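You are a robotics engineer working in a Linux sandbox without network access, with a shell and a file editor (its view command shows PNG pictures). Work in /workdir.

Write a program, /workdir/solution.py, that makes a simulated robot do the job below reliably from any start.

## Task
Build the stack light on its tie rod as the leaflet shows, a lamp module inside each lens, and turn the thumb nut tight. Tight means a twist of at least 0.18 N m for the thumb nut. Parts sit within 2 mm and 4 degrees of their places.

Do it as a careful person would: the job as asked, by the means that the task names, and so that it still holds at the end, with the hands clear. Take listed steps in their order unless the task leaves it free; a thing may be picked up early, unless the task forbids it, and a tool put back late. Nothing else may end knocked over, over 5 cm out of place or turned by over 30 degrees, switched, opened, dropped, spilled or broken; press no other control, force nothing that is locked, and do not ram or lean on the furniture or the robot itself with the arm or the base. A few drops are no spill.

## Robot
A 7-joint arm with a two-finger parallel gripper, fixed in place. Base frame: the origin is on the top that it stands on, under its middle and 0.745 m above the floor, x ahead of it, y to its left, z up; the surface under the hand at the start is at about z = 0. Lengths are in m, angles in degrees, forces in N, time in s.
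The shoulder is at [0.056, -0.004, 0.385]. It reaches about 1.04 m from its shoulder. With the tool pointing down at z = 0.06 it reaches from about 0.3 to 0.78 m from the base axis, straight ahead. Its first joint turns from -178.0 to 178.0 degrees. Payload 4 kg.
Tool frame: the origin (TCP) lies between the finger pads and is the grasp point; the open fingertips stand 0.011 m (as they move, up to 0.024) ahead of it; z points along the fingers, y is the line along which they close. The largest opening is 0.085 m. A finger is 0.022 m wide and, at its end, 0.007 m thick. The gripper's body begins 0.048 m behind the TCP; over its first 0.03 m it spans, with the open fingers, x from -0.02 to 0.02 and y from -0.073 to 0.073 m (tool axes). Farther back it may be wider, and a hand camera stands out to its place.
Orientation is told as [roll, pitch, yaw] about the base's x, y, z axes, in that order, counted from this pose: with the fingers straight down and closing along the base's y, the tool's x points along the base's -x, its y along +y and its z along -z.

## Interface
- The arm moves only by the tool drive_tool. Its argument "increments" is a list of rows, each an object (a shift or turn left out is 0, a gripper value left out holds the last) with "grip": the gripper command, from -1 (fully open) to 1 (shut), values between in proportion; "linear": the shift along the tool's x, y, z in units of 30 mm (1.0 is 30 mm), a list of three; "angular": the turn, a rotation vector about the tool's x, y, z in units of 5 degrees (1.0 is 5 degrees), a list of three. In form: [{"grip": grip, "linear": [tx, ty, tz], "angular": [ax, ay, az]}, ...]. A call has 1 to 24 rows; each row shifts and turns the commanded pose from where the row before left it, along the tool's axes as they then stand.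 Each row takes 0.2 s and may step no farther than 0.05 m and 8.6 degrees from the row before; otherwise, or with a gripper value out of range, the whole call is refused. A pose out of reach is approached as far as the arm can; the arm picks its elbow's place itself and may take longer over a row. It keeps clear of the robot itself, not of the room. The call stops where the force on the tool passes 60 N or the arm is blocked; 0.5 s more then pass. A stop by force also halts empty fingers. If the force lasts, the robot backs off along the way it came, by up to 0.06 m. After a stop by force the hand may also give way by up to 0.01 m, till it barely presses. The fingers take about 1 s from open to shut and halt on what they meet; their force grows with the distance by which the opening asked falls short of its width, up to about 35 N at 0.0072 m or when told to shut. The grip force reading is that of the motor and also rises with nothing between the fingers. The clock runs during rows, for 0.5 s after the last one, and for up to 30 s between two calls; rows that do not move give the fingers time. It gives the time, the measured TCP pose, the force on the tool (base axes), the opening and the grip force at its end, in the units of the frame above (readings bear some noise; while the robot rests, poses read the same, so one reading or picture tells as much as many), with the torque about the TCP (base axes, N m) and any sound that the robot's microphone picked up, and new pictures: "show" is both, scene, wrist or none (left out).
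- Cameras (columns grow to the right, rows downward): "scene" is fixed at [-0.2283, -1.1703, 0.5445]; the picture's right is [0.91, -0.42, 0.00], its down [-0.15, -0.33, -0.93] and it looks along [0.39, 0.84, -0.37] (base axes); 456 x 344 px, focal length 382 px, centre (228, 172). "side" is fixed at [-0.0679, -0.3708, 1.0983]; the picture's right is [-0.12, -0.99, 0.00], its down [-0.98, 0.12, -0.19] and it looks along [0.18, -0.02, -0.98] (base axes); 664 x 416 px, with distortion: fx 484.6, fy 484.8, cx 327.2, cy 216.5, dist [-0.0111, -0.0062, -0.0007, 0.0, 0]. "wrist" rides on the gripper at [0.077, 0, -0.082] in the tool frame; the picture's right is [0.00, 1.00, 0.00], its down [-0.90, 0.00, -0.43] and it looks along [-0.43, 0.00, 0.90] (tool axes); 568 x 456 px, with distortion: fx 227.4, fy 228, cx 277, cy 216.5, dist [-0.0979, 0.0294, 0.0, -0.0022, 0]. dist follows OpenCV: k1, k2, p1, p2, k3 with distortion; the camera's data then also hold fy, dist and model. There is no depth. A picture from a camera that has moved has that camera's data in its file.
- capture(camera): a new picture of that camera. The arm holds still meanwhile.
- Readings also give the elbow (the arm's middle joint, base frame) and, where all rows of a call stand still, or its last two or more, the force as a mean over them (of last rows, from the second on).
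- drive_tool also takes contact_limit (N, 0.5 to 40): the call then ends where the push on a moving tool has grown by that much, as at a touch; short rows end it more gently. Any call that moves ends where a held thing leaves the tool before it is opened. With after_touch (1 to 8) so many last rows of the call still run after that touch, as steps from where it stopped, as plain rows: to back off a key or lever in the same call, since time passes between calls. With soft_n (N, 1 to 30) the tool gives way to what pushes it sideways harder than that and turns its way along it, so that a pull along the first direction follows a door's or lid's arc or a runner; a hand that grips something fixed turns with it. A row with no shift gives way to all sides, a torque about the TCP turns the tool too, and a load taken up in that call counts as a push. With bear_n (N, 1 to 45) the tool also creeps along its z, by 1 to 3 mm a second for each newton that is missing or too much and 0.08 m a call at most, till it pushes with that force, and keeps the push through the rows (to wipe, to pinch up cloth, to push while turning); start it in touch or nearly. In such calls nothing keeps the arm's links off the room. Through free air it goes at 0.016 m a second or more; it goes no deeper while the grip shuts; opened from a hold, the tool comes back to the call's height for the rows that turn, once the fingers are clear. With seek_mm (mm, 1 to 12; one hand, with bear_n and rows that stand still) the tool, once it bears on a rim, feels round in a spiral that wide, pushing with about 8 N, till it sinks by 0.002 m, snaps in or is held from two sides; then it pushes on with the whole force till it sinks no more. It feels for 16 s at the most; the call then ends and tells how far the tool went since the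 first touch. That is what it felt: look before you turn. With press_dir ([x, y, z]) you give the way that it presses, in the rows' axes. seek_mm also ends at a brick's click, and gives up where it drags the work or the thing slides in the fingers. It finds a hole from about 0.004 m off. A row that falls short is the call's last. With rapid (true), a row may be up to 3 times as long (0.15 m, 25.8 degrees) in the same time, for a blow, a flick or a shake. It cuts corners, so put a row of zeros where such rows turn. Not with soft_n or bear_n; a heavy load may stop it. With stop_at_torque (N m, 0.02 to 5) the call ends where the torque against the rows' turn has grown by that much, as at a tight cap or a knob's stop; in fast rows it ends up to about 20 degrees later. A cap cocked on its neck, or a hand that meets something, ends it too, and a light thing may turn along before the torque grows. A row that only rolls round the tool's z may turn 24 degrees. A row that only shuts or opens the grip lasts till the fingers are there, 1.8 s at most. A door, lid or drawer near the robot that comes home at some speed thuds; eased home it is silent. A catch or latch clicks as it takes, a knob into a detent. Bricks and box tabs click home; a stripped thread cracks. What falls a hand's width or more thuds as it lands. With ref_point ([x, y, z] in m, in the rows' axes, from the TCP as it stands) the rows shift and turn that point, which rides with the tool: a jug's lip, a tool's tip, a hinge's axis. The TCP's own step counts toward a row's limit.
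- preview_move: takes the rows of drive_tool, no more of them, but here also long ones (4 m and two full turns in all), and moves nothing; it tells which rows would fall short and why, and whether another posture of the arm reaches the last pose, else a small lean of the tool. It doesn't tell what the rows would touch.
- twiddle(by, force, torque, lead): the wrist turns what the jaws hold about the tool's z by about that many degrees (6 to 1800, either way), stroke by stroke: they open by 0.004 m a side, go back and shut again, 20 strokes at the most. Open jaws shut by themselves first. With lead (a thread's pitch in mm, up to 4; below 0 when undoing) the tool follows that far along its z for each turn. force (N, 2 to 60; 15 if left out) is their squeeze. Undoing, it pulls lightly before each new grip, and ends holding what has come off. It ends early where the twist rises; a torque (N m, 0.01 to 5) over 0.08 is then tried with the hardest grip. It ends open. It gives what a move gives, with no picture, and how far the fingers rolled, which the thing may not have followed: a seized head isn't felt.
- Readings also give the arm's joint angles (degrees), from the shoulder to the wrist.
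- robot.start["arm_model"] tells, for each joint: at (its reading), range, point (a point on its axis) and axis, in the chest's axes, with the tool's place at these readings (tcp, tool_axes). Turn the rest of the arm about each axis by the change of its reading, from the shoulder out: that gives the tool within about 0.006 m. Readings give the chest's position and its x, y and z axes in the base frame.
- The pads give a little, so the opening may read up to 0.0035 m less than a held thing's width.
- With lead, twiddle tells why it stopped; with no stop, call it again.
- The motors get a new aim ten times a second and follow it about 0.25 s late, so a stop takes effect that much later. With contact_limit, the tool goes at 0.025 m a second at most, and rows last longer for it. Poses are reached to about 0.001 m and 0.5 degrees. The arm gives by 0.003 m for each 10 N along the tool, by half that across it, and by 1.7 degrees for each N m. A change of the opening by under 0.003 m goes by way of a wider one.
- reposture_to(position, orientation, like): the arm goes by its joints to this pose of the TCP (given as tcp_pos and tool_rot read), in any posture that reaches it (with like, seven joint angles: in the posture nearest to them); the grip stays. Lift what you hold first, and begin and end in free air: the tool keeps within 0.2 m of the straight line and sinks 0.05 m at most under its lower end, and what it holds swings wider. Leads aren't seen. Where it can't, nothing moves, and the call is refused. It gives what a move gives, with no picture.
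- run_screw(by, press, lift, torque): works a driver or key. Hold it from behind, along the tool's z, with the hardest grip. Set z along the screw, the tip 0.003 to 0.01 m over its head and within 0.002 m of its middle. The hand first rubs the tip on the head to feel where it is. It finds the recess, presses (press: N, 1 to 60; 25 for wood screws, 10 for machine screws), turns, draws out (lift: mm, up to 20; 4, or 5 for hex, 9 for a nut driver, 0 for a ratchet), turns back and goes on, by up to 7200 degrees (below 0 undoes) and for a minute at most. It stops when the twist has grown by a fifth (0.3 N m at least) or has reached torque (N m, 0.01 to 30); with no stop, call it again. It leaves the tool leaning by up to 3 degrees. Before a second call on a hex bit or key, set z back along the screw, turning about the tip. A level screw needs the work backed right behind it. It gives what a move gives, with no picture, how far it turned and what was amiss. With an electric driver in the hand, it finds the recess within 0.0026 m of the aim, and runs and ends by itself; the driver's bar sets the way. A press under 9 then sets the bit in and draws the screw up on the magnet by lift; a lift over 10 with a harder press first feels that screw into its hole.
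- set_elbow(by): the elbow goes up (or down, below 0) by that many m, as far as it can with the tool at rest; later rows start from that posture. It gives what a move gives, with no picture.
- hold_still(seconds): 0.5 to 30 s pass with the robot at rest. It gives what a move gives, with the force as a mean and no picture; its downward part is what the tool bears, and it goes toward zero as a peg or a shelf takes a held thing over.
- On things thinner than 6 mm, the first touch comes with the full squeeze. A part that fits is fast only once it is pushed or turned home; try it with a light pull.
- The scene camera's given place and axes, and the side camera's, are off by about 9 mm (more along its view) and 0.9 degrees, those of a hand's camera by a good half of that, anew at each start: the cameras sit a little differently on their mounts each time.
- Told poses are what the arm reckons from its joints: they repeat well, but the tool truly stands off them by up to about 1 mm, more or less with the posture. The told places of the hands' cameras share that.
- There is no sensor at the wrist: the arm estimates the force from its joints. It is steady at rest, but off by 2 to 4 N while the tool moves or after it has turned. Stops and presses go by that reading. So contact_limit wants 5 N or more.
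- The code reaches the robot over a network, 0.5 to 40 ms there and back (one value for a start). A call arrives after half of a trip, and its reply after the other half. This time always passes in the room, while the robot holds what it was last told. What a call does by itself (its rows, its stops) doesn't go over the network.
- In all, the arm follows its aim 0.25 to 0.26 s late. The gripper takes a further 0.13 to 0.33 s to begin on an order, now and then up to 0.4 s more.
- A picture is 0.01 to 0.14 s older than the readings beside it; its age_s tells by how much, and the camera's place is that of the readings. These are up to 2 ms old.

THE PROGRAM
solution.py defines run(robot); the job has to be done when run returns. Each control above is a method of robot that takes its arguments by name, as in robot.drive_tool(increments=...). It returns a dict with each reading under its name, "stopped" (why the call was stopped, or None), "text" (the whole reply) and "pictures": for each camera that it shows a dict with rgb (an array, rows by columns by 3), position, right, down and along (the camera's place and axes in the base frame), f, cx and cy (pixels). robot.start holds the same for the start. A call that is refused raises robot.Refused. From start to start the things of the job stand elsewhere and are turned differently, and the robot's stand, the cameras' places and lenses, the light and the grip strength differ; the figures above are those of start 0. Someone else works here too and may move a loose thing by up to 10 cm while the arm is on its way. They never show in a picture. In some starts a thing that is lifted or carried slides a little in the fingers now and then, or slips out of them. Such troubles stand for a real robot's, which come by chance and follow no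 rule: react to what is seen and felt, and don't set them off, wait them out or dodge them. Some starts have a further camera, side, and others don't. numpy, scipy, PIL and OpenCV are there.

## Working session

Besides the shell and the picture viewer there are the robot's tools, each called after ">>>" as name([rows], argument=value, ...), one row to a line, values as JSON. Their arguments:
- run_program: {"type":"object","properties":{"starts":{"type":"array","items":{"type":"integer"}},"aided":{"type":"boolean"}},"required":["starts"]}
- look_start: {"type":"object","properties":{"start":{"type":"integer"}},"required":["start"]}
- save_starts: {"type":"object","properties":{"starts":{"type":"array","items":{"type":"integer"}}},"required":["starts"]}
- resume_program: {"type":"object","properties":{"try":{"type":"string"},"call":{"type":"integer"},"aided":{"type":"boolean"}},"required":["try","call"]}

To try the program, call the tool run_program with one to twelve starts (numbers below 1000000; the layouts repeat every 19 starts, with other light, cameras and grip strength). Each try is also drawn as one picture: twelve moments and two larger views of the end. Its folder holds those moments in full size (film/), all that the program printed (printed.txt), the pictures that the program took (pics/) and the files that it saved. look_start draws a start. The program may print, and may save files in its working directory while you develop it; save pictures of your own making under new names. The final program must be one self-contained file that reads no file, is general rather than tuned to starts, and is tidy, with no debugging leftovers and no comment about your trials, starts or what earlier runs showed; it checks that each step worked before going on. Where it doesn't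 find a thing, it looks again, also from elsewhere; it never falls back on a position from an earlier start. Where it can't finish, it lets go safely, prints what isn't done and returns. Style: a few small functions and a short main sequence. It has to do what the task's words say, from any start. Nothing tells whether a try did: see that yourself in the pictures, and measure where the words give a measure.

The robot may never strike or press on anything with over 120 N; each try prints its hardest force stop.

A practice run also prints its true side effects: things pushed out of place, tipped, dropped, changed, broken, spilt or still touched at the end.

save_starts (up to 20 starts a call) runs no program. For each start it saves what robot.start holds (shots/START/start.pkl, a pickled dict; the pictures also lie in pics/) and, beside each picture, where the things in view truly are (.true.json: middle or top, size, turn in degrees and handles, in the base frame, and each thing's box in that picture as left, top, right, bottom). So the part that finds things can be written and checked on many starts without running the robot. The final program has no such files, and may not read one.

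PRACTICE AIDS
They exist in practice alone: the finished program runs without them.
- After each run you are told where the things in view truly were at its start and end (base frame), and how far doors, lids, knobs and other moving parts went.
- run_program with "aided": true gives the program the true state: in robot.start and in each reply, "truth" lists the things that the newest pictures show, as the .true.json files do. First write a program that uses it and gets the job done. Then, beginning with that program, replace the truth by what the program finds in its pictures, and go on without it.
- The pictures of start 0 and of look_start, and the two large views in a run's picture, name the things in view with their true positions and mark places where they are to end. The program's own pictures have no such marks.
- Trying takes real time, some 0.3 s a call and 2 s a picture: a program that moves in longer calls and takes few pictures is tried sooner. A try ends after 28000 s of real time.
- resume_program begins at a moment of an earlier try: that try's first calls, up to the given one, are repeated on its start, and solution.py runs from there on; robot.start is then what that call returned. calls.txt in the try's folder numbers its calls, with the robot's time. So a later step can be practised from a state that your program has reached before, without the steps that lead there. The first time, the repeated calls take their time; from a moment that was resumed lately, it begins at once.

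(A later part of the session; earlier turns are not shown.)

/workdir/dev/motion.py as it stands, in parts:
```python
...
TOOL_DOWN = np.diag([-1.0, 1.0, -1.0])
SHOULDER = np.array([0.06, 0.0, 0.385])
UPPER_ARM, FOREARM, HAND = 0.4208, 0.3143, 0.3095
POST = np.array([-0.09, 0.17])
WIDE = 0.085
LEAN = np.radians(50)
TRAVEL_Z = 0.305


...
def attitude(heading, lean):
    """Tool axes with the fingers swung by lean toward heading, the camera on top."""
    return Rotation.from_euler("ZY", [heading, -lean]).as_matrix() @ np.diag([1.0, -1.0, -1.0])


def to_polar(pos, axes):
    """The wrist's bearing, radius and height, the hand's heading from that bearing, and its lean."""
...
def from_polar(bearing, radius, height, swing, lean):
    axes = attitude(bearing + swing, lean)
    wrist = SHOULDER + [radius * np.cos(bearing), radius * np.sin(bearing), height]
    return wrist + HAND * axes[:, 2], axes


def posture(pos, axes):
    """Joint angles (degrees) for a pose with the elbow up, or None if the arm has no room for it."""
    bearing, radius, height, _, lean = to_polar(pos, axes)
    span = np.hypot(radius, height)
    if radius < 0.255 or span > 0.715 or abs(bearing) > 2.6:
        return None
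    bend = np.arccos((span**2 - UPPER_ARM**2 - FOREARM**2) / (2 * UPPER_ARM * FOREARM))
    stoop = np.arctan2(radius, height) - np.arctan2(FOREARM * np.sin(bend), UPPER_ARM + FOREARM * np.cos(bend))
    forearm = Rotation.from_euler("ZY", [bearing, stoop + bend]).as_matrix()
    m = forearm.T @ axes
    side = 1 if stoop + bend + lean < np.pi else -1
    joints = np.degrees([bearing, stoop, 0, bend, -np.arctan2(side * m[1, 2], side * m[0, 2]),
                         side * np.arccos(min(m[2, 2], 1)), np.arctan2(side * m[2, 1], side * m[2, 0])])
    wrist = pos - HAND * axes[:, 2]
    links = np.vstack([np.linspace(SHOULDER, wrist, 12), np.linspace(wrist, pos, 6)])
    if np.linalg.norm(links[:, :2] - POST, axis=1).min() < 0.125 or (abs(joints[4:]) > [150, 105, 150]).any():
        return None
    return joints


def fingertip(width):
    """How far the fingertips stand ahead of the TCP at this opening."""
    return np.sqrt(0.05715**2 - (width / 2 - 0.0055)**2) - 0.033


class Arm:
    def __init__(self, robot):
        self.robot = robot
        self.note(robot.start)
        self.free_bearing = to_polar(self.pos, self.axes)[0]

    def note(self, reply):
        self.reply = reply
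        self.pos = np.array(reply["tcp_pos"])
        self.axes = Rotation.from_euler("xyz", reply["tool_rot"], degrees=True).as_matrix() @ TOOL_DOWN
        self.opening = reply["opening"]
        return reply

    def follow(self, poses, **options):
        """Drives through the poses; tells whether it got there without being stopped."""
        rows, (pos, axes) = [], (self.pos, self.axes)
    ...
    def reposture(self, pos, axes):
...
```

>>> run_program(starts=[0], aided=true)

```text
start 0: the program ran to its end; ended at 563 s after 258 calls; force stops 0; side effects: tower nut is still touched; picture: runs/007_start0/film.png
truly, at the start (base frame, m): lamp module middle [0.245, -0.262, 0.011], turned 162.0 degrees; white lens middle [0.049, -0.464, 0.016], turned -137.0 degrees; tier spacer middle [0.338, -0.234, 0.009], turned -89.0 degrees; lamp module middle [0.076, -0.341, 0.011], turned -153.0 degrees; green lens middle [0.339, -0.61, 0.016], turned -151.0 degrees; tier spacer middle [0.134, -0.196, 0.009], turned -140.0 degrees; lamp module middle [0.077, -0.264, 0.011], turned -140.0 degrees; yellow lens middle [0.166, -0.685, 0.016], turned 16.0 degrees; tier spacer middle [0.277, -0.449, 0.009], turned 136.0 degrees; lamp module middle [0.284, -0.329, 0.011], turned -23.0 degrees; red lens middle [0.136, -0.501, 0.016], turned 39.0 degrees; top cover middle [0.226, -0.584, 0.009], turned -79.0 degrees; thumb nut middle [0.148, -0.444, 0.007], turned 84.0 degrees
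truly, at the end (base frame, m): lamp module middle [0.196, -0.385, 0.155], turned -94.0 degrees; white lens middle [0.196, -0.385, 0.076], turned -123.0 degrees; tier spacer middle [0.196, -0.385, 0.096], turned -25.0 degrees; lamp module middle [0.196, -0.386, 0.076], turned -158.0 degrees; green lens middle [0.196, -0.384, 0.116], turned -86.0 degrees; tier spacer middle [0.196, -0.385, 0.136], turned -5.0 degrees; lamp module middle [0.196, -0.385, 0.115], turned -165.0 degrees; yellow lens middle [0.196, -0.385, 0.156], turned 41.0 degrees; tier spacer middle [0.196, -0.385, 0.175], turned -146.0 degrees; lamp module middle [0.196, -0.385, 0.195], turned 56.0 degrees; red lens middle [0.196, -0.385, 0.195], turned 40.0 degrees; top cover middle [0.196, -0.385, 0.215], turned -69.0 degrees; thumb nut middle [0.196, -0.385, 0.236], turned 144.0 degrees; stack light leaflet middle [0.515, -0.385, 0.133], turned -90.0 degrees
line t559.5 p[195.8 -385.3 267.1] F[-2.8 0.1 -2.8] o26.0 g34 q[-74 23 -4 106 2 52 -1]   
#251 settle/line t560.4 p[196.1 -384.9 266.9] F[-3.8 0.2 -2.9] o26.0 g34 q[-73 23 -4 106 2 51 -1]   
#252  PIC 26 [('thumb nut', [0.196, -0.385, 0.247], 0)]
#253 line t562.7 p[196.2 -385.1 256.8] F[1.0 -0.5 0.7] o26.0 g34 q[-73 24 -3 107 2 50 -1] STOP  
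#254  PIC 27 [('thumb nut', [0.196, -0.385, 0.236], 0)]
```

```bash
cd /workdir; grep -E "STOP|repos|\{" runs/007_start0/printed.txt | cut -c1-200; sed -n '50,75p' runs/007_start0/printed.txt | cut -c1-130; tail -4 runs/007_start0/calls.txt
cat > dev/exp2.py <<'EOF'
def run(robot):
    a = Arm(robot); cap=lambda: print([t for t in robot.capture(camera='wrist')['truth'] if 'nut' in t['name']])
    for i in range(4):
        r=a.note(robot.twiddle(by=360 if i<2 else 1800,force=15,torque=0.25,lead=1.0)); print(r['text'] if i in(0,3) else ''); cap()
EOF
cat dev/motion.py dev/exp2.py dev/spy.py > solution.py
```

```text
#1 reposture t6.7 p[240.2 -276.6 406.1] F[-8.1 -0.2 -2.3] o85.3 g0 q[-49 4 8 103 -1 74 1]   
#2 reposture t11.3 p[343.2 -433.4 385.5] F[-9.3 0.8 -3.1] o85.3 g0 q[-57 7 0 126 1 -3 -1]   
#6 travel/reposture t34.8 p[65.3 -337.0 305.4] F[-9.5 0.0 -3.2] o47.3 g0 q[-129 24 2 124 128 -67 -33]   
#33 line t86.5 p[187.8 -381.1 87.5] F[-1.2 0.6 -1.5] o45.6 g34 q[-109 60 -2 133 72 -51 17] STOP  
#42 travel/reposture t111.1 p[337.7 -225.4 304.5] F[1.1 -0.8 0.0] o66.4 g0 q[3 19 1 134 -113 -56 33]   
#51 travel/reposture t139.4 p[187.3 -380.8 304.9] F[0.9 1.0 -1.3] o46.8 g34 q[-106 20 2 132 106 -53 -36]   
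#57 line t151.6 p[188.5 -380.9 111.8] F[0.6 -1.0 0.9] o46.8 g34 q[-106 56 2 134 74 -54 12] STOP  
#72 line t178.9 p[186.1 -380.1 131.4] F[0.3 0.9 1.4] o26.5 g34 q[-106 52 3 135 78 -54 8] STOP  
#80 travel/reposture t197.8 p[338.6 -600.6 304.5] F[1.1 -0.3 1.5] o66.4 g0 q[-51 35 2 102 -91 -27 65]   
# travel/reposture reposture_to REFUSED it found no way there; nothing moved
#91 line t224.9 p[187.9 -381.3 125.6] F[-0.5 0.6 0.4] o45.6 g34 q[-138 65 -42 134 52 -16 40] STOP  
#107 travel/reposture t270.6 p[188.5 -380.5 304.1] F[0.1 -0.7 -2.1] o46.0 g27 q[-106 20 2 132 105 -53 -36]   
#112 line t280.0 p[187.6 -381.3 151.4] F[-1.4 -1.4 1.0] o46.0 g27 q[-106 48 2 135 79 -52 5] STOP  
#121 travel/reposture t307.7 p[252.4 -253.4 305.3] F[2.5 -3.3 2.5] o47.3 g0 q[-11 25 1 122 -134 -70 31]   
# travel/reposture reposture_to REFUSED it found no way there; nothing moved
#133 line t337.9 p[185.8 -380.1 171.2] F[-0.4 0.5 1.0] o26.9 g33 q[-142 59 -49 134 66 -10 21] STOP  
#140 travel/reposture t350.4 p[160.2 -677.5 305.0] F[0.1 -1.7 0.1] o66.4 g0 q[-95 39 2 93 101 -36 -71]   
#151 line t371.3 p[187.5 -381.3 164.6] F[0.2 0.8 0.5] o46.0 g35 q[-109 46 -3 135 81 -48 2] STOP  
#159 travel/reposture t390.8 p[278.6 -440.3 305.0] F[2.0 -0.9 0.8] o66.8 g0 q[-39 23 0 125 -92 -42 43]   
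# travel/reposture reposture_to REFUSED it found no way there; nothing moved
#172 line t418.1 p[189.2 -381.1 191.8] F[-0.1 -0.7 0.3] o46.8 g34 q[-146 60 -57 134 55 -4 31] STOP  
# travel/reposture reposture_to REFUSED it found no way there; nothing moved
#195 line t464.9 p[186.4 -380.2 211.2] F[0.4 0.4 0.9] o26.0 g30 q[-150 60 -64 134 60 1 23] STOP  
#202 travel/reposture t477.1 p[128.4 -496.1 304.8] F[0.9 -0.5 0.3] o66.4 g0 q[-112 30 -2 112 112 -53 -49]   
#212 line t494.1 p[187.7 -381.2 204.4] F[0.5 1.4 1.2] o46.0 g34 q[-112 38 -6 136 87 -46 -8] STOP  
#230 line t519.7 p[188.2 -381.0 233.2] F[-0.6 -1.8 1.4] o46.0 g27 q[-112 33 -6 135 94 -46 -17] STOP  
#236 travel/reposture t529.2 p[150.1 -509.6 385.6] F[0.4 -0.4 1.0] o66.8 g0 q[-80 7 0 127 2 -4 -1]   
#237 reposture t533.4 p[137.9 -443.5 325.0] F[0.5 0.0 0.0] o66.8 g0 q[-81 23 0 92 0 64 0]   
#253 line t562.7 p[196.2 -385.1 256.8] F[1.0 -0.5 0.7] o26.0 g34 q[-73 24 -3 107 2 50 -1] STOP  
#50 travel t133.5 p[187.9 -381.2 306.1] F[-0.4 1.5 -0.5] o46.8 g34 q[-157 69 -98 130 66 32 5]   
#51 travel/reposture t139.4 p[187.3 -380.8 304.9] F[0.9 1.0 -1.3] o46.8 g34 q[-106 20 2 132 106 -53 -36]   
#52 settle/line t140.8 p[188.9 -380.5 265.5] F[0.2 0.4 -1.1] o46.8 g33 q[-106 26 1 134 98 -51 -25]   
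#53 settle/line t141.7 p[187.4 -381.1 266.9] F[-0.1 -0.4 -1.4] o46.8 g34 q[-106 26 2 134 99 -51 -26]   
#54 settle/line t142.7 p[188.4 -381.6 266.8] F[0.2 0.6 -0.7] o46.8 g34 q[-106 26 1 133 100 -51 -26]   
#55  PIC 4 [('tier spacer', [0.197, -0.386, 0.251], 0)]
#56 line t149.3 p[188.0 -380.5 121.9] F[-1.0 0.8 0.6] o46.8 g34 q[-106 54 2 135 76 -53 10]   
#57 line t151.6 p[188.5 -380.9 111.8] F[0.6 -1.0 0.9] o46.8 g34 q[-106 56 2 134 74 -54 12] STOP  
#58 grip t152.9 p[188.5 -380.8 111.7] F[0.5 -1.1 -0.4] o66.8 g0 q[-106 56 2 134 74 -54 12]   
#59 line t154.1 p[153.9 -364.5 143.8] F[1.0 -0.7 -1.6] o66.8 g0 q[-111 50 4 136 85 -54 7]   
#60  PIC 5 
#61 grip t155.4 p[154.0 -364.6 143.8] F[1.0 -0.6 -1.2] o46.8 g0 q[-111 50 4 136 85 -54 7]   
#62 travel/rise/line t157.2 p[154.1 -363.9 304.9] F[0.1 -1.4 -0.4] o46.8 g0 q[-109 20 7 132 110 -58 -34]   
#63 travel t159.3 p[65.3 -263.7 304.6] F[1.1 -0.9 -1.2] o46.8 g0 q[-122 25 13 122 141 -78 -21]   
#64 line t161.4 p[67.2 -265.0 75.9] F[0.9 -0.1 0.1] o46.8 g0 q[-127 61 6 122 125 -52 7]   
#65 settle/line t163.0 p[65.8 -264.2 26.2] F[0.6 -0.3 0.3] o46.8 g0 q[-128 69 5 119 122 -49 12]   
#66 grip t164.8 p[65.8 -264.2 26.2] F[0.7 -0.4 0.3] o26.5 g34 q[-128 69 5 119 122 -49 12]   
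#67 travel/rise/line t167.1 p[65.5 -263.1 305.7] F[0.2 -0.4 -1.8] o26.5 g34 q[-122 25 13 122 141 -79 -21]   
#68 travel t169.5 p[186.6 -380.1 305.7] F[-0.2 -1.2 -1.6] o26.5 g34 q[-104 20 5 132 106 -54 -36]   
#69 settle/line t170.8 p[186.3 -379.9 268.3] F[1.2 -0.9 0.3] o26.5 g34 q[-104 26 4 134 99 -52 -25]   
#70  PIC 6 [('lamp module', [0.196, -0.385, 0.253], 0)]
#71 line t176.6 p[186.4 -380.2 140.3] F[-0.8 -0.7 -1.0] o26.5 g34 q[-105 50 3 135 79 -53 6]   
#72 line t178.9 p[186.1 -380.1 131.4] F[0.3 0.9 1.4] o26.5 g34 q[-106 52 3 135 78 -54 8] STOP  
#73 grip t180.2 p[186.1 -380.1 131.4] F[0.1 0.5 0.6] o47.3 g0 q[-106 52 3 135 78 -54 8]   
#74 line t181.3 p[152.3 -363.6 163.5] F[0.2 0.8 0.0] o47.3 g0 q[-111 46 6 136 88 -54 2]   
#75  PIC 7 
251 560.4 s drive_tool
252 560.5 s capture
253 562.7 s drive_tool
254 562.8 s capture
```

>>> resume_program(try="007_start0", call=253, aided=true)

```text
start 0: the program ran to its end; ended at 560 s after 8 calls; force stops 0; side effects: none; picture: runs/008_start0/film.png
truly, at the start (base frame, m): lamp module middle [0.245, -0.262, 0.011], turned 162.0 degrees; white lens middle [0.049, -0.464, 0.016], turned -137.0 degrees; tier spacer middle [0.338, -0.234, 0.009], turned -89.0 degrees; lamp module middle [0.076, -0.341, 0.011], turned -153.0 degrees; green lens middle [0.339, -0.61, 0.016], turned -151.0 degrees; tier spacer middle [0.134, -0.196, 0.009], turned -140.0 degrees; lamp module middle [0.077, -0.264, 0.011], turned -140.0 degrees; yellow lens middle [0.166, -0.685, 0.016], turned 16.0 degrees; tier spacer middle [0.277, -0.449, 0.009], turned 136.0 degrees; lamp module middle [0.284, -0.329, 0.011], turned -23.0 degrees; red lens middle [0.136, -0.501, 0.016], turned 39.0 degrees; top cover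 middle [0.226, -0.584, 0.009], turned -79.0 degrees; thumb nut middle [0.148, -0.444, 0.007], turned 84.0 degrees
truly, at the end (base frame, m): lamp module middle [0.196, -0.385, 0.155], turned -91.0 degrees; white lens middle [0.196, -0.385, 0.076], turned -122.0 degrees; tier spacer middle [0.196, -0.384, 0.096], turned -24.0 degrees; lamp module middle [0.196, -0.386, 0.076], turned -158.0 degrees; green lens middle [0.195, -0.385, 0.116], turned -85.0 degrees; tier spacer middle [0.196, -0.385, 0.136], turned -1.0 degrees; lamp module middle [0.196, -0.385, 0.115], turned -164.0 degrees; yellow lens middle [0.196, -0.384, 0.156], turned 40.0 degrees; tier spacer middle [0.196, -0.385, 0.175], turned -150.0 degrees; lamp module middle [0.196, -0.385, 0.195], turned 49.0 degrees; red lens middle [0.196, -0.384, 0.195], turned 40.0 degrees; top cover middle [0.196, -0.384, 0.215], turned -88.0 degrees; thumb nut middle [0.148, -0.444, 0.007], turned 84.0 degrees; stack light leaflet middle [0.515, -0.385, 0.133], turned -90.0 degrees
4, 0.5, 101.9, -0.2, 58.9, 1.1]
elbow: [0.1021, -0.1329, 0.7819]
chest position: [-0.0001, 0.0001, 0.3847]
chest axes: [[1.0, 0.0, 0.0], [0.0, 1.0, 0.0], [0.0, 0.0, 1.0]]
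fingers rolled: 0.0
strokes: 0
stopped: the jaws are shut, and hold nothing
#8  PIC 3 
[{'name': 'thumb nut', 'centre': [0.148, -0.444, 0.007], 'size': [0.026, 0.026, 0.014], 'yaw': 84.0, 'tilt': 0, 'foot_top_z': [0.0, 0.014]}]
```

```bash
cd /workdir; cat $(ls -d runs/* | tail -1)/printed.txt | cut -c1-600 | grep -v "^ *$" | grep -v -E "^(chest|elbow|joint|tcp|tool_rot|contact)"
```

```text
#1  t554.0 p[196.4 -384.4 309.4] F[-0.7 1.0 1.9] o0.0 g28 q[-70 19 0 102 0 59 1] STOP {'fingers rolled': '0.0', 'strokes': '0'} T[-0.1, -0.11, 0.01]
t: 554.0
mean force: [-0.63, 0.83, 1.85]
torque: [-0.1, -0.11, 0.01]
opening: 0.0
gripper_force: 28.3
fingers rolled: 0.0
strokes: 0
stopped: the jaws are shut, and hold nothing
#2  PIC 0 
[{'name': 'thumb nut', 'centre': [0.148, -0.444, 0.007], 'size': [0.026, 0.026, 0.014], 'yaw': 84.0, 'tilt': 0, 'foot_top_z': [0.0, 0.014]}]
#3  t556.1 p[196.4 -384.4 309.4] F[-0.4 1.0 1.9] o0.0 g28 q[-70 19 0 102 0 59 1] STOP {'fingers rolled': '0.0', 'strokes': '0'} T[-0.1, -0.08, -0.02]
#4  PIC 1 
[{'name': 'thumb nut', 'centre': [0.148, -0.444, 0.007], 'size': [0.026, 0.026, 0.014], 'yaw': 84.0, 'tilt': 0, 'foot_top_z': [0.0, 0.014]}]
#5  t558.2 p[196.4 -384.4 309.4] F[-0.4 0.9 1.7] o0.0 g28 q[-70 19 0 102 0 59 1] STOP {'fingers rolled': '0.0', 'strokes': '0'} T[-0.1, -0.07, -0.04]
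#6  PIC 2 
[{'name': 'thumb nut', 'centre': [0.148, -0.444, 0.007], 'size': [0.026, 0.026, 0.014], 'yaw': 84.0, 'tilt': 0, 'foot_top_z': [0.0, 0.014]}]
#7  t560.2 p[196.4 -384.4 309.4] F[-0.6 0.7 1.3] o0.0 g28 q[-70 19 0 102 0 59 1] STOP {'fingers rolled': '0.0', 'strokes': '0'} T[-0.06, -0.09, -0.01]
t: 560.2
mean force: [-0.51, 0.84, 1.51]
torque: [-0.06, -0.09, -0.01]
opening: 0.0
gripper_force: 28.1
fingers rolled: 0.0
strokes: 0
stopped: the jaws are shut, and hold nothing
#8  PIC 3 
[{'name': 'thumb nut', 'centre': [0.148, -0.444, 0.007], 'size': [0.026, 0.026, 0.014], 'yaw': 84.0, 'tilt': 0, 'foot_top_z': [0.0, 0.014]}]
```

```bash
cd /workdir; grep -v "^ *$" runs/007_start0/printed.txt | tail -19 | cut -c1-150; cat runs/008_start0/calls.txt | tail -22; ls runs/008_start0
```

```text
#236 travel/reposture t529.2 p[150.1 -509.6 385.6] F[0.4 -0.4 1.0] o66.8 g0 q[-80 7 0 127 2 -4 -1]   
#237 reposture t533.4 p[137.9 -443.5 325.0] F[0.5 0.0 0.0] o66.8 g0 q[-81 23 0 92 0 64 0]   
#238 grip t534.5 p[137.9 -443.5 325.0] F[0.2 0.3 0.1] o42.0 g0 q[-81 23 0 92 0 64 0]   
#239 travel t536.8 p[147.9 -443.2 304.9] F[3.2 -0.9 1.7] o42.0 g0 q[-71 25 12 94 -6 62 -46]   
#240 line t546.7 p[147.6 -444.2 77.8] F[0.7 -0.1 0.7] o42.0 g0 q[-74 48 7 106 -12 27 -41]   
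#241  PIC 24 
#242 settle/line t548.2 p[148.0 -444.4 26.1] F[0.7 1.2 -1.0] o42.0 g0 q[-75 54 6 105 -13 21 -40]   
#243 settle/line t549.2 p[148.0 -444.4 26.4] F[0.8 0.9 -1.2] o42.0 g0 q[-75 54 6 105 -13 21 -40]   
#244 settle/line t550.1 p[147.5 -443.1 27.1] F[0.5 0.4 -0.6] o42.0 g0 q[-75 54 6 105 -13 21 -40]   
#245 grip t551.9 p[147.4 -443.2 27.1] F[0.1 0.5 -0.5] o26.0 g34 q[-75 54 6 106 -13 21 -40]   
#246  PIC 25 [('thumb nut', [0.148, -0.443, 0.007], 0)]
#247 travel/rise/line t554.3 p[147.7 -442.1 305.2] F[1.5 0.6 -1.2] o26.0 g34 q[-70 25 12 95 -5 61 -46]   
#248 travel t557.2 p[195.7 -385.0 305.8] F[-2.8 -0.6 -3.1] o26.0 g34 q[-74 20 -4 102 2 58 -1]   
#249 settle/line t558.6 p[197.2 -384.6 266.9] F[-3.0 0.9 -3.3] o26.0 g34 q[-73 23 -4 106 2 51 -1]   
#250 settle/line t559.5 p[195.8 -385.3 267.1] F[-2.8 0.1 -2.8] o26.0 g34 q[-74 23 -4 106 2 52 -1]   
#251 settle/line t560.4 p[196.1 -384.9 266.9] F[-3.8 0.2 -2.9] o26.0 g34 q[-73 23 -4 106 2 51 -1]   
#252  PIC 26 [('thumb nut', [0.196, -0.385, 0.247], 0)]
#253 line t562.7 p[196.2 -385.1 256.8] F[1.0 -0.5 0.7] o26.0 g34 q[-73 24 -3 107 2 50 -1] STOP  
#254  PIC 27 [('thumb nut', [0.196, -0.385, 0.236], 0)]
240 535.1 s drive_tool
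241 535.2 s capture
242 536.7 s drive_tool
243 537.6 s drive_tool
244 538.6 s drive_tool
245 539.9 s drive_tool
246 540.0 s capture
247 542.3 s drive_tool
248 545.2 s drive_tool
249 546.6 s drive_tool
250 547.5 s drive_tool
251 548.4 s drive_tool
252 548.5 s capture
253 551.4 s drive_tool
254 554.0 s twiddle
255 554.1 s capture
256 556.1 s twiddle
257 556.1 s capture
258 558.2 s twiddle
259 558.2 s capture
260 560.2 s twiddle
261 560.3 s capture
calls.txt
film
film.png
pics
printed.txt
shots.pkl
solution.py
```

```bash
cd /workdir
cat > dev/exp2.py <<'EOF'
def run(robot):
    a = Arm(robot); D=np.radians
    b = to_polar(a.pos, a.axes)
    a.reposture(*from_polar(b[0],0.33,0.33,0,0)); a.reposture(*from_polar(D(-70),0.28,0.12,0,LEAN))
    def rows(end):
        begin=to_polar(a.pos,a.axes); n=int(abs(end-begin).max()/0.1)+2
        a.follow([from_polar(*s) for s in np.linspace(begin,end,n)[1:]])
    P=lambda s,r=0.28: np.array([D(-70-0.3*s),r,0.12,D(s),LEAN])
    print('A')
    for s in (50,100,0,-100,0,100,0): rows(P(s))
    print('C')
    for s in (50,100,0,-100):
        rows(P(s)); a.note(robot.set_elbow(by=0.2))
    print('B')
    for s in (-30,30,100,0,-100,0):
        a.reposture(*from_polar(*P(s)))
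    print('tracking')
    p0,R=from_polar(*P(0)); p=p0.copy(); rng=np.random.default_rng(0); E=[]
    for i in range(14):
        d=rng.normal(size=3)*(0.012 if i<7 else 0.001); p=p+d
        a.note(robot.r.drive_tool(increments=[{'linear':(R.T@d/0.03).tolist()},{}])); E.append(a.pos-p)
    print((np.array(E).T*1000).round(1))
EOF
cat dev/motion.py dev/exp2.py dev/spy.py > solution.py
cat > dev/last.sh <<'EOF'
#!/bin/bash
grep -v "^ *$" $(ls -d /workdir/runs/* | tail -1)/printed.txt | cut -c1-${1:-200}
EOF
chmod +x dev/last.sh
```

```text
(no output)
```

>>> run_program(starts=[0])

```text
start 0: the program ran to its end; ended at 104 s after 37 calls; force stops 0; side effects: none; picture: runs/009_start0/film.png
truly, at the start (base frame, m): lamp module middle [0.245, -0.262, 0.011], turned 162.0 degrees; white lens middle [0.049, -0.464, 0.016], turned -137.0 degrees; tier spacer middle [0.338, -0.234, 0.009], turned -89.0 degrees; lamp module middle [0.076, -0.341, 0.011], turned -153.0 degrees; green lens middle [0.339, -0.61, 0.016], turned -151.0 degrees; tier spacer middle [0.134, -0.196, 0.009], turned -140.0 degrees; lamp module middle [0.077, -0.264, 0.011], turned -140.0 degrees; yellow lens middle [0.166, -0.685, 0.016], turned 16.0 degrees; tier spacer middle [0.277, -0.449, 0.009], turned 136.0 degrees; lamp module middle [0.284, -0.329, 0.011], turned -23.0 degrees; red lens middle [0.136, -0.501, 0.016], turned 39.0 degrees; top cover middle [0.226, -0.584, 0.009], turned -79.0 degrees; thumb nut middle [0.148, -0.444, 0.007], turned 84.0 degrees
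truly, at the end (base frame, m): lamp module middle [0.245, -0.262, 0.011], turned 162.0 degrees; white lens middle [0.049, -0.464, 0.016], turned -137.0 degrees; tier spacer middle [0.338, -0.234, 0.009], turned -89.0 degrees; lamp module middle [0.076, -0.341, 0.011], turned -153.0 degrees; green lens middle [0.339, -0.61, 0.016], turned -151.0 degrees; tier spacer middle [0.134, -0.196, 0.009], turned -140.0 degrees; lamp module middle [0.077, -0.264, 0.011], turned -140.0 degrees; yellow lens middle [0.166, -0.685, 0.016], turned 16.0 degrees; tier spacer middle [0.277, -0.449, 0.009], turned 136.0 degrees; lamp module middle [0.284, -0.329, 0.011], turned -23.0 degrees; red lens middle [0.136, -0.501, 0.016], turned 39.0 degrees; top cover middle [0.226, -0.584, 0.009], turned -79.0 degrees; thumb nut middle [0.148, -0.444, 0.007], turned 84.0 degrees; stack light leaflet middle [0.515, -0.385, 0.133], turned -90.0 degrees; conveyor roller middle [0.236, -0.842, 0.018], turned 0.0 degrees; conveyor roller middle [0.184, -0.842, 0.018], turned 0.0 degrees
 -331.9 305.7] F[-5.0 -2.2 -0.9] o85.3 g0 q[-40 19 0 134 -118 -59 32]   
#23 reposture t91.1 p[236.7 -485.5 305.8] F[-7.9 -0.7 -2.2] o85.3 g0 q[-70 19 0 134 -1 -23 1]   
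tracking
[[ 0.2 -0.4  0.1  0.   0.4  0.1 -0.1  0.3  0.4  0.1 -0.2  0.2 -0.2  0.4]
 [ 0.4 -0.3  0.2  0.1  0.5  0.5  0.3  0.  -0.3  0.6  0.3 -0.4  0.   0.5]
 [ 0.3 -0.2 -0.   0.3  0.2  0.1  0.6  0.2 -0.4  0.6 -0.5  0.1  0.3  0. ]]
```

```bash
cd /workdir; bash dev/last.sh | sed 's/F\[.*g0//'
```

```text
#1 reposture t6.7 p[240.7 -276.8 405.8]  q[-49 4 8 103 0 74 1]   
#2 reposture t12.2 p[237.1 -485.8 306.4]  q[-71 18 -1 134 2 -22 -1]   
A
#3 rows t14.8 p[278.4 -415.5 305.6]  q[-113 23 -35 133 72 -23 -28]   
#4 rows t17.3 p[249.1 -275.0 305.2]  q[-125 22 -32 133 124 -49 -39]   
#5 rows t21.6 p[236.8 -486.2 306.1]  q[-71 19 0 134 1 -23 0]   
#6 rows t26.0 p[93.9 -331.6 307.4]  q[-14 20 33 134 -124 -50 41]   
#7 rows t30.3 p[235.1 -487.1 305.3]  q[-69 19 2 134 2 -23 -2]   
#8 rows t34.6 p[248.8 -275.0 306.8]  q[-125 22 -31 133 124 -49 -39]   
#9 rows t39.0 p[237.4 -486.5 305.0]  q[-70 19 1 134 2 -22 -2]   
C
#10 rows t41.5 p[278.3 -414.8 305.3]  q[-114 23 -37 133 72 -23 -28]   
#11  t42.7 p[278.5 -414.8 305.3]  q[-107 21 -28 133 74 -27 -31]  {'out of reach, approached as far as the arm can': 'row 1'} 
#12 rows t45.2 p[248.7 -275.3 306.8]  q[-119 21 -23 133 123 -52 -37]   
#13  t46.0 p[248.5 -275.5 306.7]  q[-119 21 -23 133 123 -52 -37]  {'out of reach, approached as far as the arm can': 'row 1'} 
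#14 rows t50.4 p[237.3 -486.2 306.3]  q[-67 18 4 134 4 -22 -4]   
#15  t51.2 p[237.5 -486.1 306.1]  q[-67 18 4 134 4 -22 -4]  {'out of reach, approached as far as the arm can': 'row 1'} 
#16 rows t55.5 p[92.9 -332.5 306.4]  q[-8 22 41 135 -125 -46 42]   
#17  t56.7 p[93.1 -332.5 306.0]  q[-15 20 31 135 -123 -50 38]  {'out of reach, approached as far as the arm can': 'row 1'} 
B
#18 reposture t61.0 p[191.4 -482.2 305.6]  q[-58 19 4 134 -51 -28 26]   
#19 reposture t67.0 p[269.4 -453.7 306.0]  q[-80 19 -1 134 52 -28 -28]   
#20 reposture t71.0 p[248.5 -275.7 306.4]  q[-98 19 2 134 119 -60 -32]   
#21 reposture t77.6 p[236.7 -485.8 306.0]  q[-69 19 2 134 2 -23 -2]   
#22 reposture t84.3 p[93.0 -331.9 305.7]  q[-40 19 0 134 -118 -59 32]   
#23 reposture t91.1 p[236.7 -485.5 305.8]  q[-70 19 0 134 -1 -23 1]   
tracking
[[ 0.2 -0.4  0.1  0.   0.4  0.1 -0.1  0.3  0.4  0.1 -0.2  0.2 -0.2  0.4]
 [ 0.4 -0.3  0.2  0.1  0.5  0.5  0.3  0.  -0.3  0.6  0.3 -0.4  0.   0.5]
 [ 0.3 -0.2 -0.   0.3  0.2  0.1  0.6  0.2 -0.4  0.6 -0.5  0.1  0.3  0. ]]
```

>>> save_starts(starts=[20,21,22,23,24,25,26,27,28,29,30,31,32,33,34,35,36,37,38,39])

```text
shots/20: start.pkl, pics/000_scene.true.json, pics/000_wrist.true.json, pics/000_side.true.json
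shots/21: start.pkl, pics/000_scene.true.json, pics/000_wrist.true.json, pics/000_side.true.json
shots/22: start.pkl, pics/000_scene.true.json, pics/000_wrist.true.json, pics/000_side.true.json
shots/23: start.pkl, pics/000_scene.true.json, pics/000_wrist.true.json, pics/000_side.true.json
shots/24: start.pkl, pics/000_scene.true.json, pics/000_wrist.true.json, pics/000_side.true.json
shots/25: start.pkl, pics/000_scene.true.json, pics/000_wrist.true.json, pics/000_side.true.json
shots/26: start.pkl, pics/000_scene.true.json, pics/000_wrist.true.json, pics/000_side.true.json
shots/27: start.pkl, pics/000_scene.true.json, pics/000_wrist.true.json, pics/000_side.true.json
shots/28: start.pkl, pics/000_scene.true.json, pics/000_wrist.true.json, pics/000_side.true.json
shots/29: start.pkl, pics/000_scene.true.json, pics/000_wrist.true.json, pics/000_side.true.json
shots/30: start.pkl, pics/000_scene.true.json, pics/000_wrist.true.json, pics/000_side.true.json
shots/31: start.pkl, pics/000_scene.true.json, pics/000_wrist.true.json, pics/000_side.true.json
shots/32: start.pkl, pics/000_scene.true.json, pics/000_wrist.true.json, pics/000_side.true.json
shots/33: start.pkl, pics/000_scene.true.json, pics/000_wrist.true.json, pics/000_side.true.json
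shots/34: start.pkl, pics/000_scene.true.json, pics/000_wrist.true.json, pics/000_side.true.json
shots/35: start.pkl, pics/000_scene.true.json, pics/000_wrist.true.json, pics/000_side.true.json
shots/36: start.pkl, pics/000_scene.true.json, pics/000_wrist.true.json, pics/000_side.true.json
shots/37: start.pkl, pics/000_scene.true.json, pics/000_wrist.true.json, pics/000_side.true.json
shots/38: start.pkl, pics/000_scene.true.json, pics/000_wrist.true.json, pics/000_side.true.json
shots/39: start.pkl, pics/000_scene.true.json, pics/000_wrist.true.json, pics/000_side.true.json
```

>>> save_starts(starts=[40,41,42,43,44,45,46,47,48,49,50,51,52,53,54,55,56,57,58,59])

```text
shots/40: start.pkl, pics/000_scene.true.json, pics/000_wrist.true.json, pics/000_side.true.json
shots/41: start.pkl, pics/000_scene.true.json, pics/000_wrist.true.json, pics/000_side.true.json
shots/42: start.pkl, pics/000_scene.true.json, pics/000_wrist.true.json, pics/000_side.true.json
shots/43: start.pkl, pics/000_scene.true.json, pics/000_wrist.true.json, pics/000_side.true.json
shots/44: start.pkl, pics/000_scene.true.json, pics/000_wrist.true.json, pics/000_side.true.json
shots/45: start.pkl, pics/000_scene.true.json, pics/000_wrist.true.json, pics/000_side.true.json
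shots/46: start.pkl, pics/000_scene.true.json, pics/000_wrist.true.json, pics/000_side.true.json
shots/47: start.pkl, pics/000_scene.true.json, pics/000_wrist.true.json, pics/000_side.true.json
shots/48: start.pkl, pics/000_scene.true.json, pics/000_wrist.true.json, pics/000_side.true.json
shots/49: start.pkl, pics/000_scene.true.json, pics/000_wrist.true.json, pics/000_side.true.json
shots/50: start.pkl, pics/000_scene.true.json, pics/000_wrist.true.json, pics/000_side.true.json
shots/51: start.pkl, pics/000_scene.true.json, pics/000_wrist.true.json, pics/000_side.true.json
shots/52: start.pkl, pics/000_scene.true.json, pics/000_wrist.true.json, pics/000_side.true.json
shots/53: start.pkl, pics/000_scene.true.json, pics/000_wrist.true.json, pics/000_side.true.json
shots/54: start.pkl, pics/000_scene.true.json, pics/000_wrist.true.json, pics/000_side.true.json
shots/55: start.pkl, pics/000_scene.true.json, pics/000_wrist.true.json, pics/000_side.true.json
shots/56: start.pkl, pics/000_scene.true.json, pics/000_wrist.true.json, pics/000_side.true.json
shots/57: start.pkl, pics/000_scene.true.json, pics/000_wrist.true.json, pics/000_side.true.json
shots/58: start.pkl, pics/000_scene.true.json, pics/000_wrist.true.json, pics/000_side.true.json
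shots/59: start.pkl, pics/000_scene.true.json, pics/000_wrist.true.json, pics/000_side.true.json
```

```bash
cd /workdir
python3 - <<'EOF'
import pickle,cv2,numpy as np
rows=[]
for i in range(60):
    s=pickle.load(open(f'shots/{i}/start.pkl','rb')); im=s['pictures']['wrist']['rgb']; f=im.astype(np.float32)
    m=(f[...,2]>f[...,0]*1.2)&(f[...,2]>f[...,1]*1.05)&(f[...,2]>40); m=cv2.erode(m.astype(np.uint8),np.ones((9,9)))>0
    g=f.mean(2); n=np.std((g-cv2.GaussianBlur(g,(0,0),2))[m])
    e=np.hypot(*np.gradient(g)); e2=np.hypot(*np.gradient(cv2.GaussianBlur(g,(0,0),2)))
    rows.append((i,*np.median(f[m],0),n,np.percentile(e,99.5)/np.percentile(e2,99.5),len(s['pictures']),s['pictures']['wrist']['f']))
R=np.array(rows); np.set_printoptions(precision=2,suppress=True,linewidth=150)
print(np.percentile(R,[0,10,50,90,100],axis=0))
print('R/B',np.percentile(R[:,1]/R[:,3],[0,50,100]),'G/B',np.percentile(R[:,2]/R[:,3],[0,50,100]))
for k,n in ((2,'bright'),(4,'noise'),(5,'sharp')): o=R[:,k].argsort(); print(n,o[:5],o[-5:])
o=(R[:,1]/R[:,3]).argsort(); print('cast',o[:4],o[-4:])
EOF
```

```text
[[  0.   109.   139.   158.     1.15   1.87   3.   227.4 ]
 [  5.9  116.   145.9  164.9    1.46   2.03   3.   227.4 ]
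 [ 29.5  131.5  163.5  185.5    2.04   2.7    3.   227.4 ]
 [ 53.1  142.1  176.   201.     2.65   3.25   3.   227.4 ]
 [ 59.   156.   188.   215.     2.86   3.56   3.   227.4 ]]
R/B [0.66 0.71 0.8 ] G/B [0.85 0.88 0.93]
bright [27 26  5 11 38] [30 34 10 46 23]
noise [48 13 46 11 25] [37 50 36 58 59]
sharp [25 47 27 13 48] [22 37 39  0 56]
cast [59 38 36 37] [15 43 18 46]
```

```bash
cd /workdir; python3 - <<'EOF'
s=open('dev/motion.py').read()
s=s[:s.index("def posture")].replace("TRAVEL_Z = 0.305","TRAVEL_Z = 0.30\nTUCKED = 0.3")+'''def posture(pos, axes):
    """Joint angles in degrees that reach a pose with the elbow up."""
    bearing, radius, height, _, lean = to_polar(pos, axes)
    bend = np.arccos(np.clip((radius**2 + height**2 - UPPER_ARM**2 - FOREARM**2) / (2 * UPPER_ARM * FOREARM), -1, 1))
    stoop = np.arctan2(radius, height) - np.arctan2(FOREARM * np.sin(bend), UPPER_ARM + FOREARM * np.cos(bend))
    side = 1 if lean < LEAN / 2 else -1
    m = side * Rotation.from_euler("ZY", [bearing, stoop + bend]).as_matrix().T @ axes
    return np.degrees([bearing, stoop, 0, bend, -np.arctan2(m[1, 2], m[0, 2]),
                       side * np.arccos(np.clip(side * m[2, 2], -1, 1)), np.arctan2(m[2, 1], m[2, 0])])


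def in_reach(pos, axes):
    """Whether the arm takes this pose away from its joint limits, its wrist's dead centre and the post."""
    joints = abs(posture(pos, axes))
    wrist = pos - HAND * axes[:, 2]
    links = np.vstack([np.linspace(SHOULDER, wrist, 12), np.linspace(wrist, pos, 6)])
    return ((joints < [150, 110, 1, 138, 150, 105, 140]).all() and joints[3] > 25 and joints[5] > 14
            and np.linalg.norm(links[:, :2] - POST, axis=1).min() > 0.125)


def fingertip(width):
    """How far the fingertips stand ahead of the TCP at this opening."""
    return np.sqrt(0.05715**2 - (width / 2 - 0.0055)**2) - 0.033


class Arm:
    """Moves by absolute poses; pos and axes are the commanded pose, true_pos and true_axes the measured one."""

    def __init__(self, robot):
        self.robot = robot
        self.note(robot.start)
        self.free_bearing = to_polar(self.pos, self.axes)[0]

    def note(self, reply, pose=None):
        self.reply, self.opening = reply, reply["opening"]
        self.true_pos = np.array(reply["tcp_pos"])
        self.true_axes = Rotation.from_euler("xyz", reply["tool_rot"], degrees=True).as_matrix() @ TOOL_DOWN
        arrived = pose is not None and not reply["stopped"] and np.linalg.norm(pose[0] - self.true_pos) < 0.008
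        self.pos, self.axes = pose if arrived else (self.true_pos, self.true_axes)
        return arrived

    def follow(self, poses, **options):
        """Drives through the poses and tells whether it got to the last one."""
        rows = []
        for (pos, axes), (next_pos, next_axes) in zip([(self.pos, self.axes)] + poses, poses):
            turn = Rotation.from_matrix(axes.T @ next_axes).as_rotvec(degrees=True)
            rows.append({"linear": (axes.T @ (next_pos - pos) / 0.03).tolist(), "angular": (turn / 5).tolist()})
        return all(self.note(self.robot.drive_tool(increments=rows[i:i + 24], **options), poses[i:i + 24][-1])
                   for i in range(0, len(rows), 24))

    def line(self, goal, step=0.035, **options):
        """Goes straight to goal without turning."""
        begin, axes, length = self.pos, self.axes, np.linalg.norm(goal - self.pos)
        arrived = self.follow([(pos, axes) for pos in np.linspace(begin, goal, int(length / step) + 2)[1:]], **options)
        if not arrived and options and length > 0:
            way = (goal - begin) / length
            self.pos, self.axes = begin + way * (way @ (self.true_pos - begin)), axes
        return arrived

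    def feel(self, goal, step=0.002, force=8):
        """Goes slowly toward goal and stops at a touch."""
        return self.line(goal, step, contact_limit=force)

    def rise(self):
        return self.pos[2] > TRAVEL_Z - 0.005 or self.line(np.r_[self.pos[:2], TRAVEL_Z])

    def reposture(self, pos, axes):
        angles = Rotation.from_matrix(axes @ TOOL_DOWN).as_euler("xyz", degrees=True)
        try:
            return self.note(self.robot.reposture_to(position=pos.tolist(), orientation=angles.tolist(),
                                                     like=posture(pos, axes).tolist()), (pos, axes))
        except self.robot.Refused:
            return False

    def sweep(self, end):
        """Goes evenly to a polar pose, setting the elbow upright on the way."""
        begin = to_polar(self.pos, self.axes)
        for stop in np.linspace(begin, end, int(abs(end - begin)[3] / 1.6) + 2)[1:]:
            bearing, radius, height, swing, lean = stop - begin
            way = np.linalg.norm([bearing * max(begin[1], stop[1]), radius, height])
            way += HAND * (max(abs(bearing + swing), abs(swing)) + abs(lean))
            if not self.follow([from_polar(*p) for p in np.linspace(begin, stop, int(way / 0.04) + 2)[1:]]):
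                return False
            self.reposture(*from_polar(*stop))
            begin = stop
        return True

    def travel(self, pos, axes):
        """Crosses the bench to a high pose. The hand changes sides or lean tucked in, facing free room."""
        arrived = self.rise()
        begin, end = to_polar(self.pos, self.axes), to_polar(pos, axes)
        stops = [end]
        if abs(begin[4] - end[4]) > 0.1 or (end[4] > 0.1 and begin[3] * end[3] < -0.01):
            stops[:0] = [np.array([self.free_bearing, TUCKED, TRAVEL_Z - SHOULDER[2] + HAND * np.cos(lean), 0, lean])
                         for lean in ([begin[4], end[4]] if abs(begin[4] - end[4]) > 0.1 else [end[4]])]
        return arrived and all(self.sweep(stop) for stop in stops)

    def grip(self, width):
        order = float(np.clip(1 - 2 * width / WIDE, -1, 1))
        self.note(self.robot.drive_tool(increments=[{"grip": order}]), (self.pos, self.axes))
'''
open('dev/motion.py','w').write(s)
EOF
cat > dev/exp2.py <<'EOF'
def hover(arm, spot, swing, z=TRAVEL_Z):
    poses = [(np.r_[spot[:2], z], attitude(h, LEAN)) for h in np.radians(np.arange(0, 360, 10))]
    poses = [p for p in poses if in_reach(*p)]
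    return poses and arm.travel(*min(poses, key=lambda p: abs(to_polar(*p)[3] - swing)))
def run(robot):
    a = Arm(robot); cap=lambda: robot.capture(camera='wrist')
    c=np.median([t['centre'] for t in robot.start['truth'] if 'leaf' not in t['name']],0)
    b=a.free_bearing=min(a.free_bearing,1.3)
    a.reposture(*from_polar(b,TUCKED,0.33,0,0))
    a.sweep(np.array([b,TUCKED,0.22,0,LEAN])); cap()
    d=c-SHOULDER; b=a.free_bearing=np.arctan2(d[1],d[0])
    for ang,sw in ((45,1),(135,1),(180,1),(None,1.2),(None,-1.2),(-135,-1),(-45,-1)):
        spot=c if ang is None else c+0.18*np.array([np.cos(b+np.radians(ang)),np.sin(b+np.radians(ang)),0])
        if hover(a,spot,sw): cap()
EOF
cat dev/motion.py dev/exp2.py dev/spy.py > solution.py
```

```text
(no output)
```

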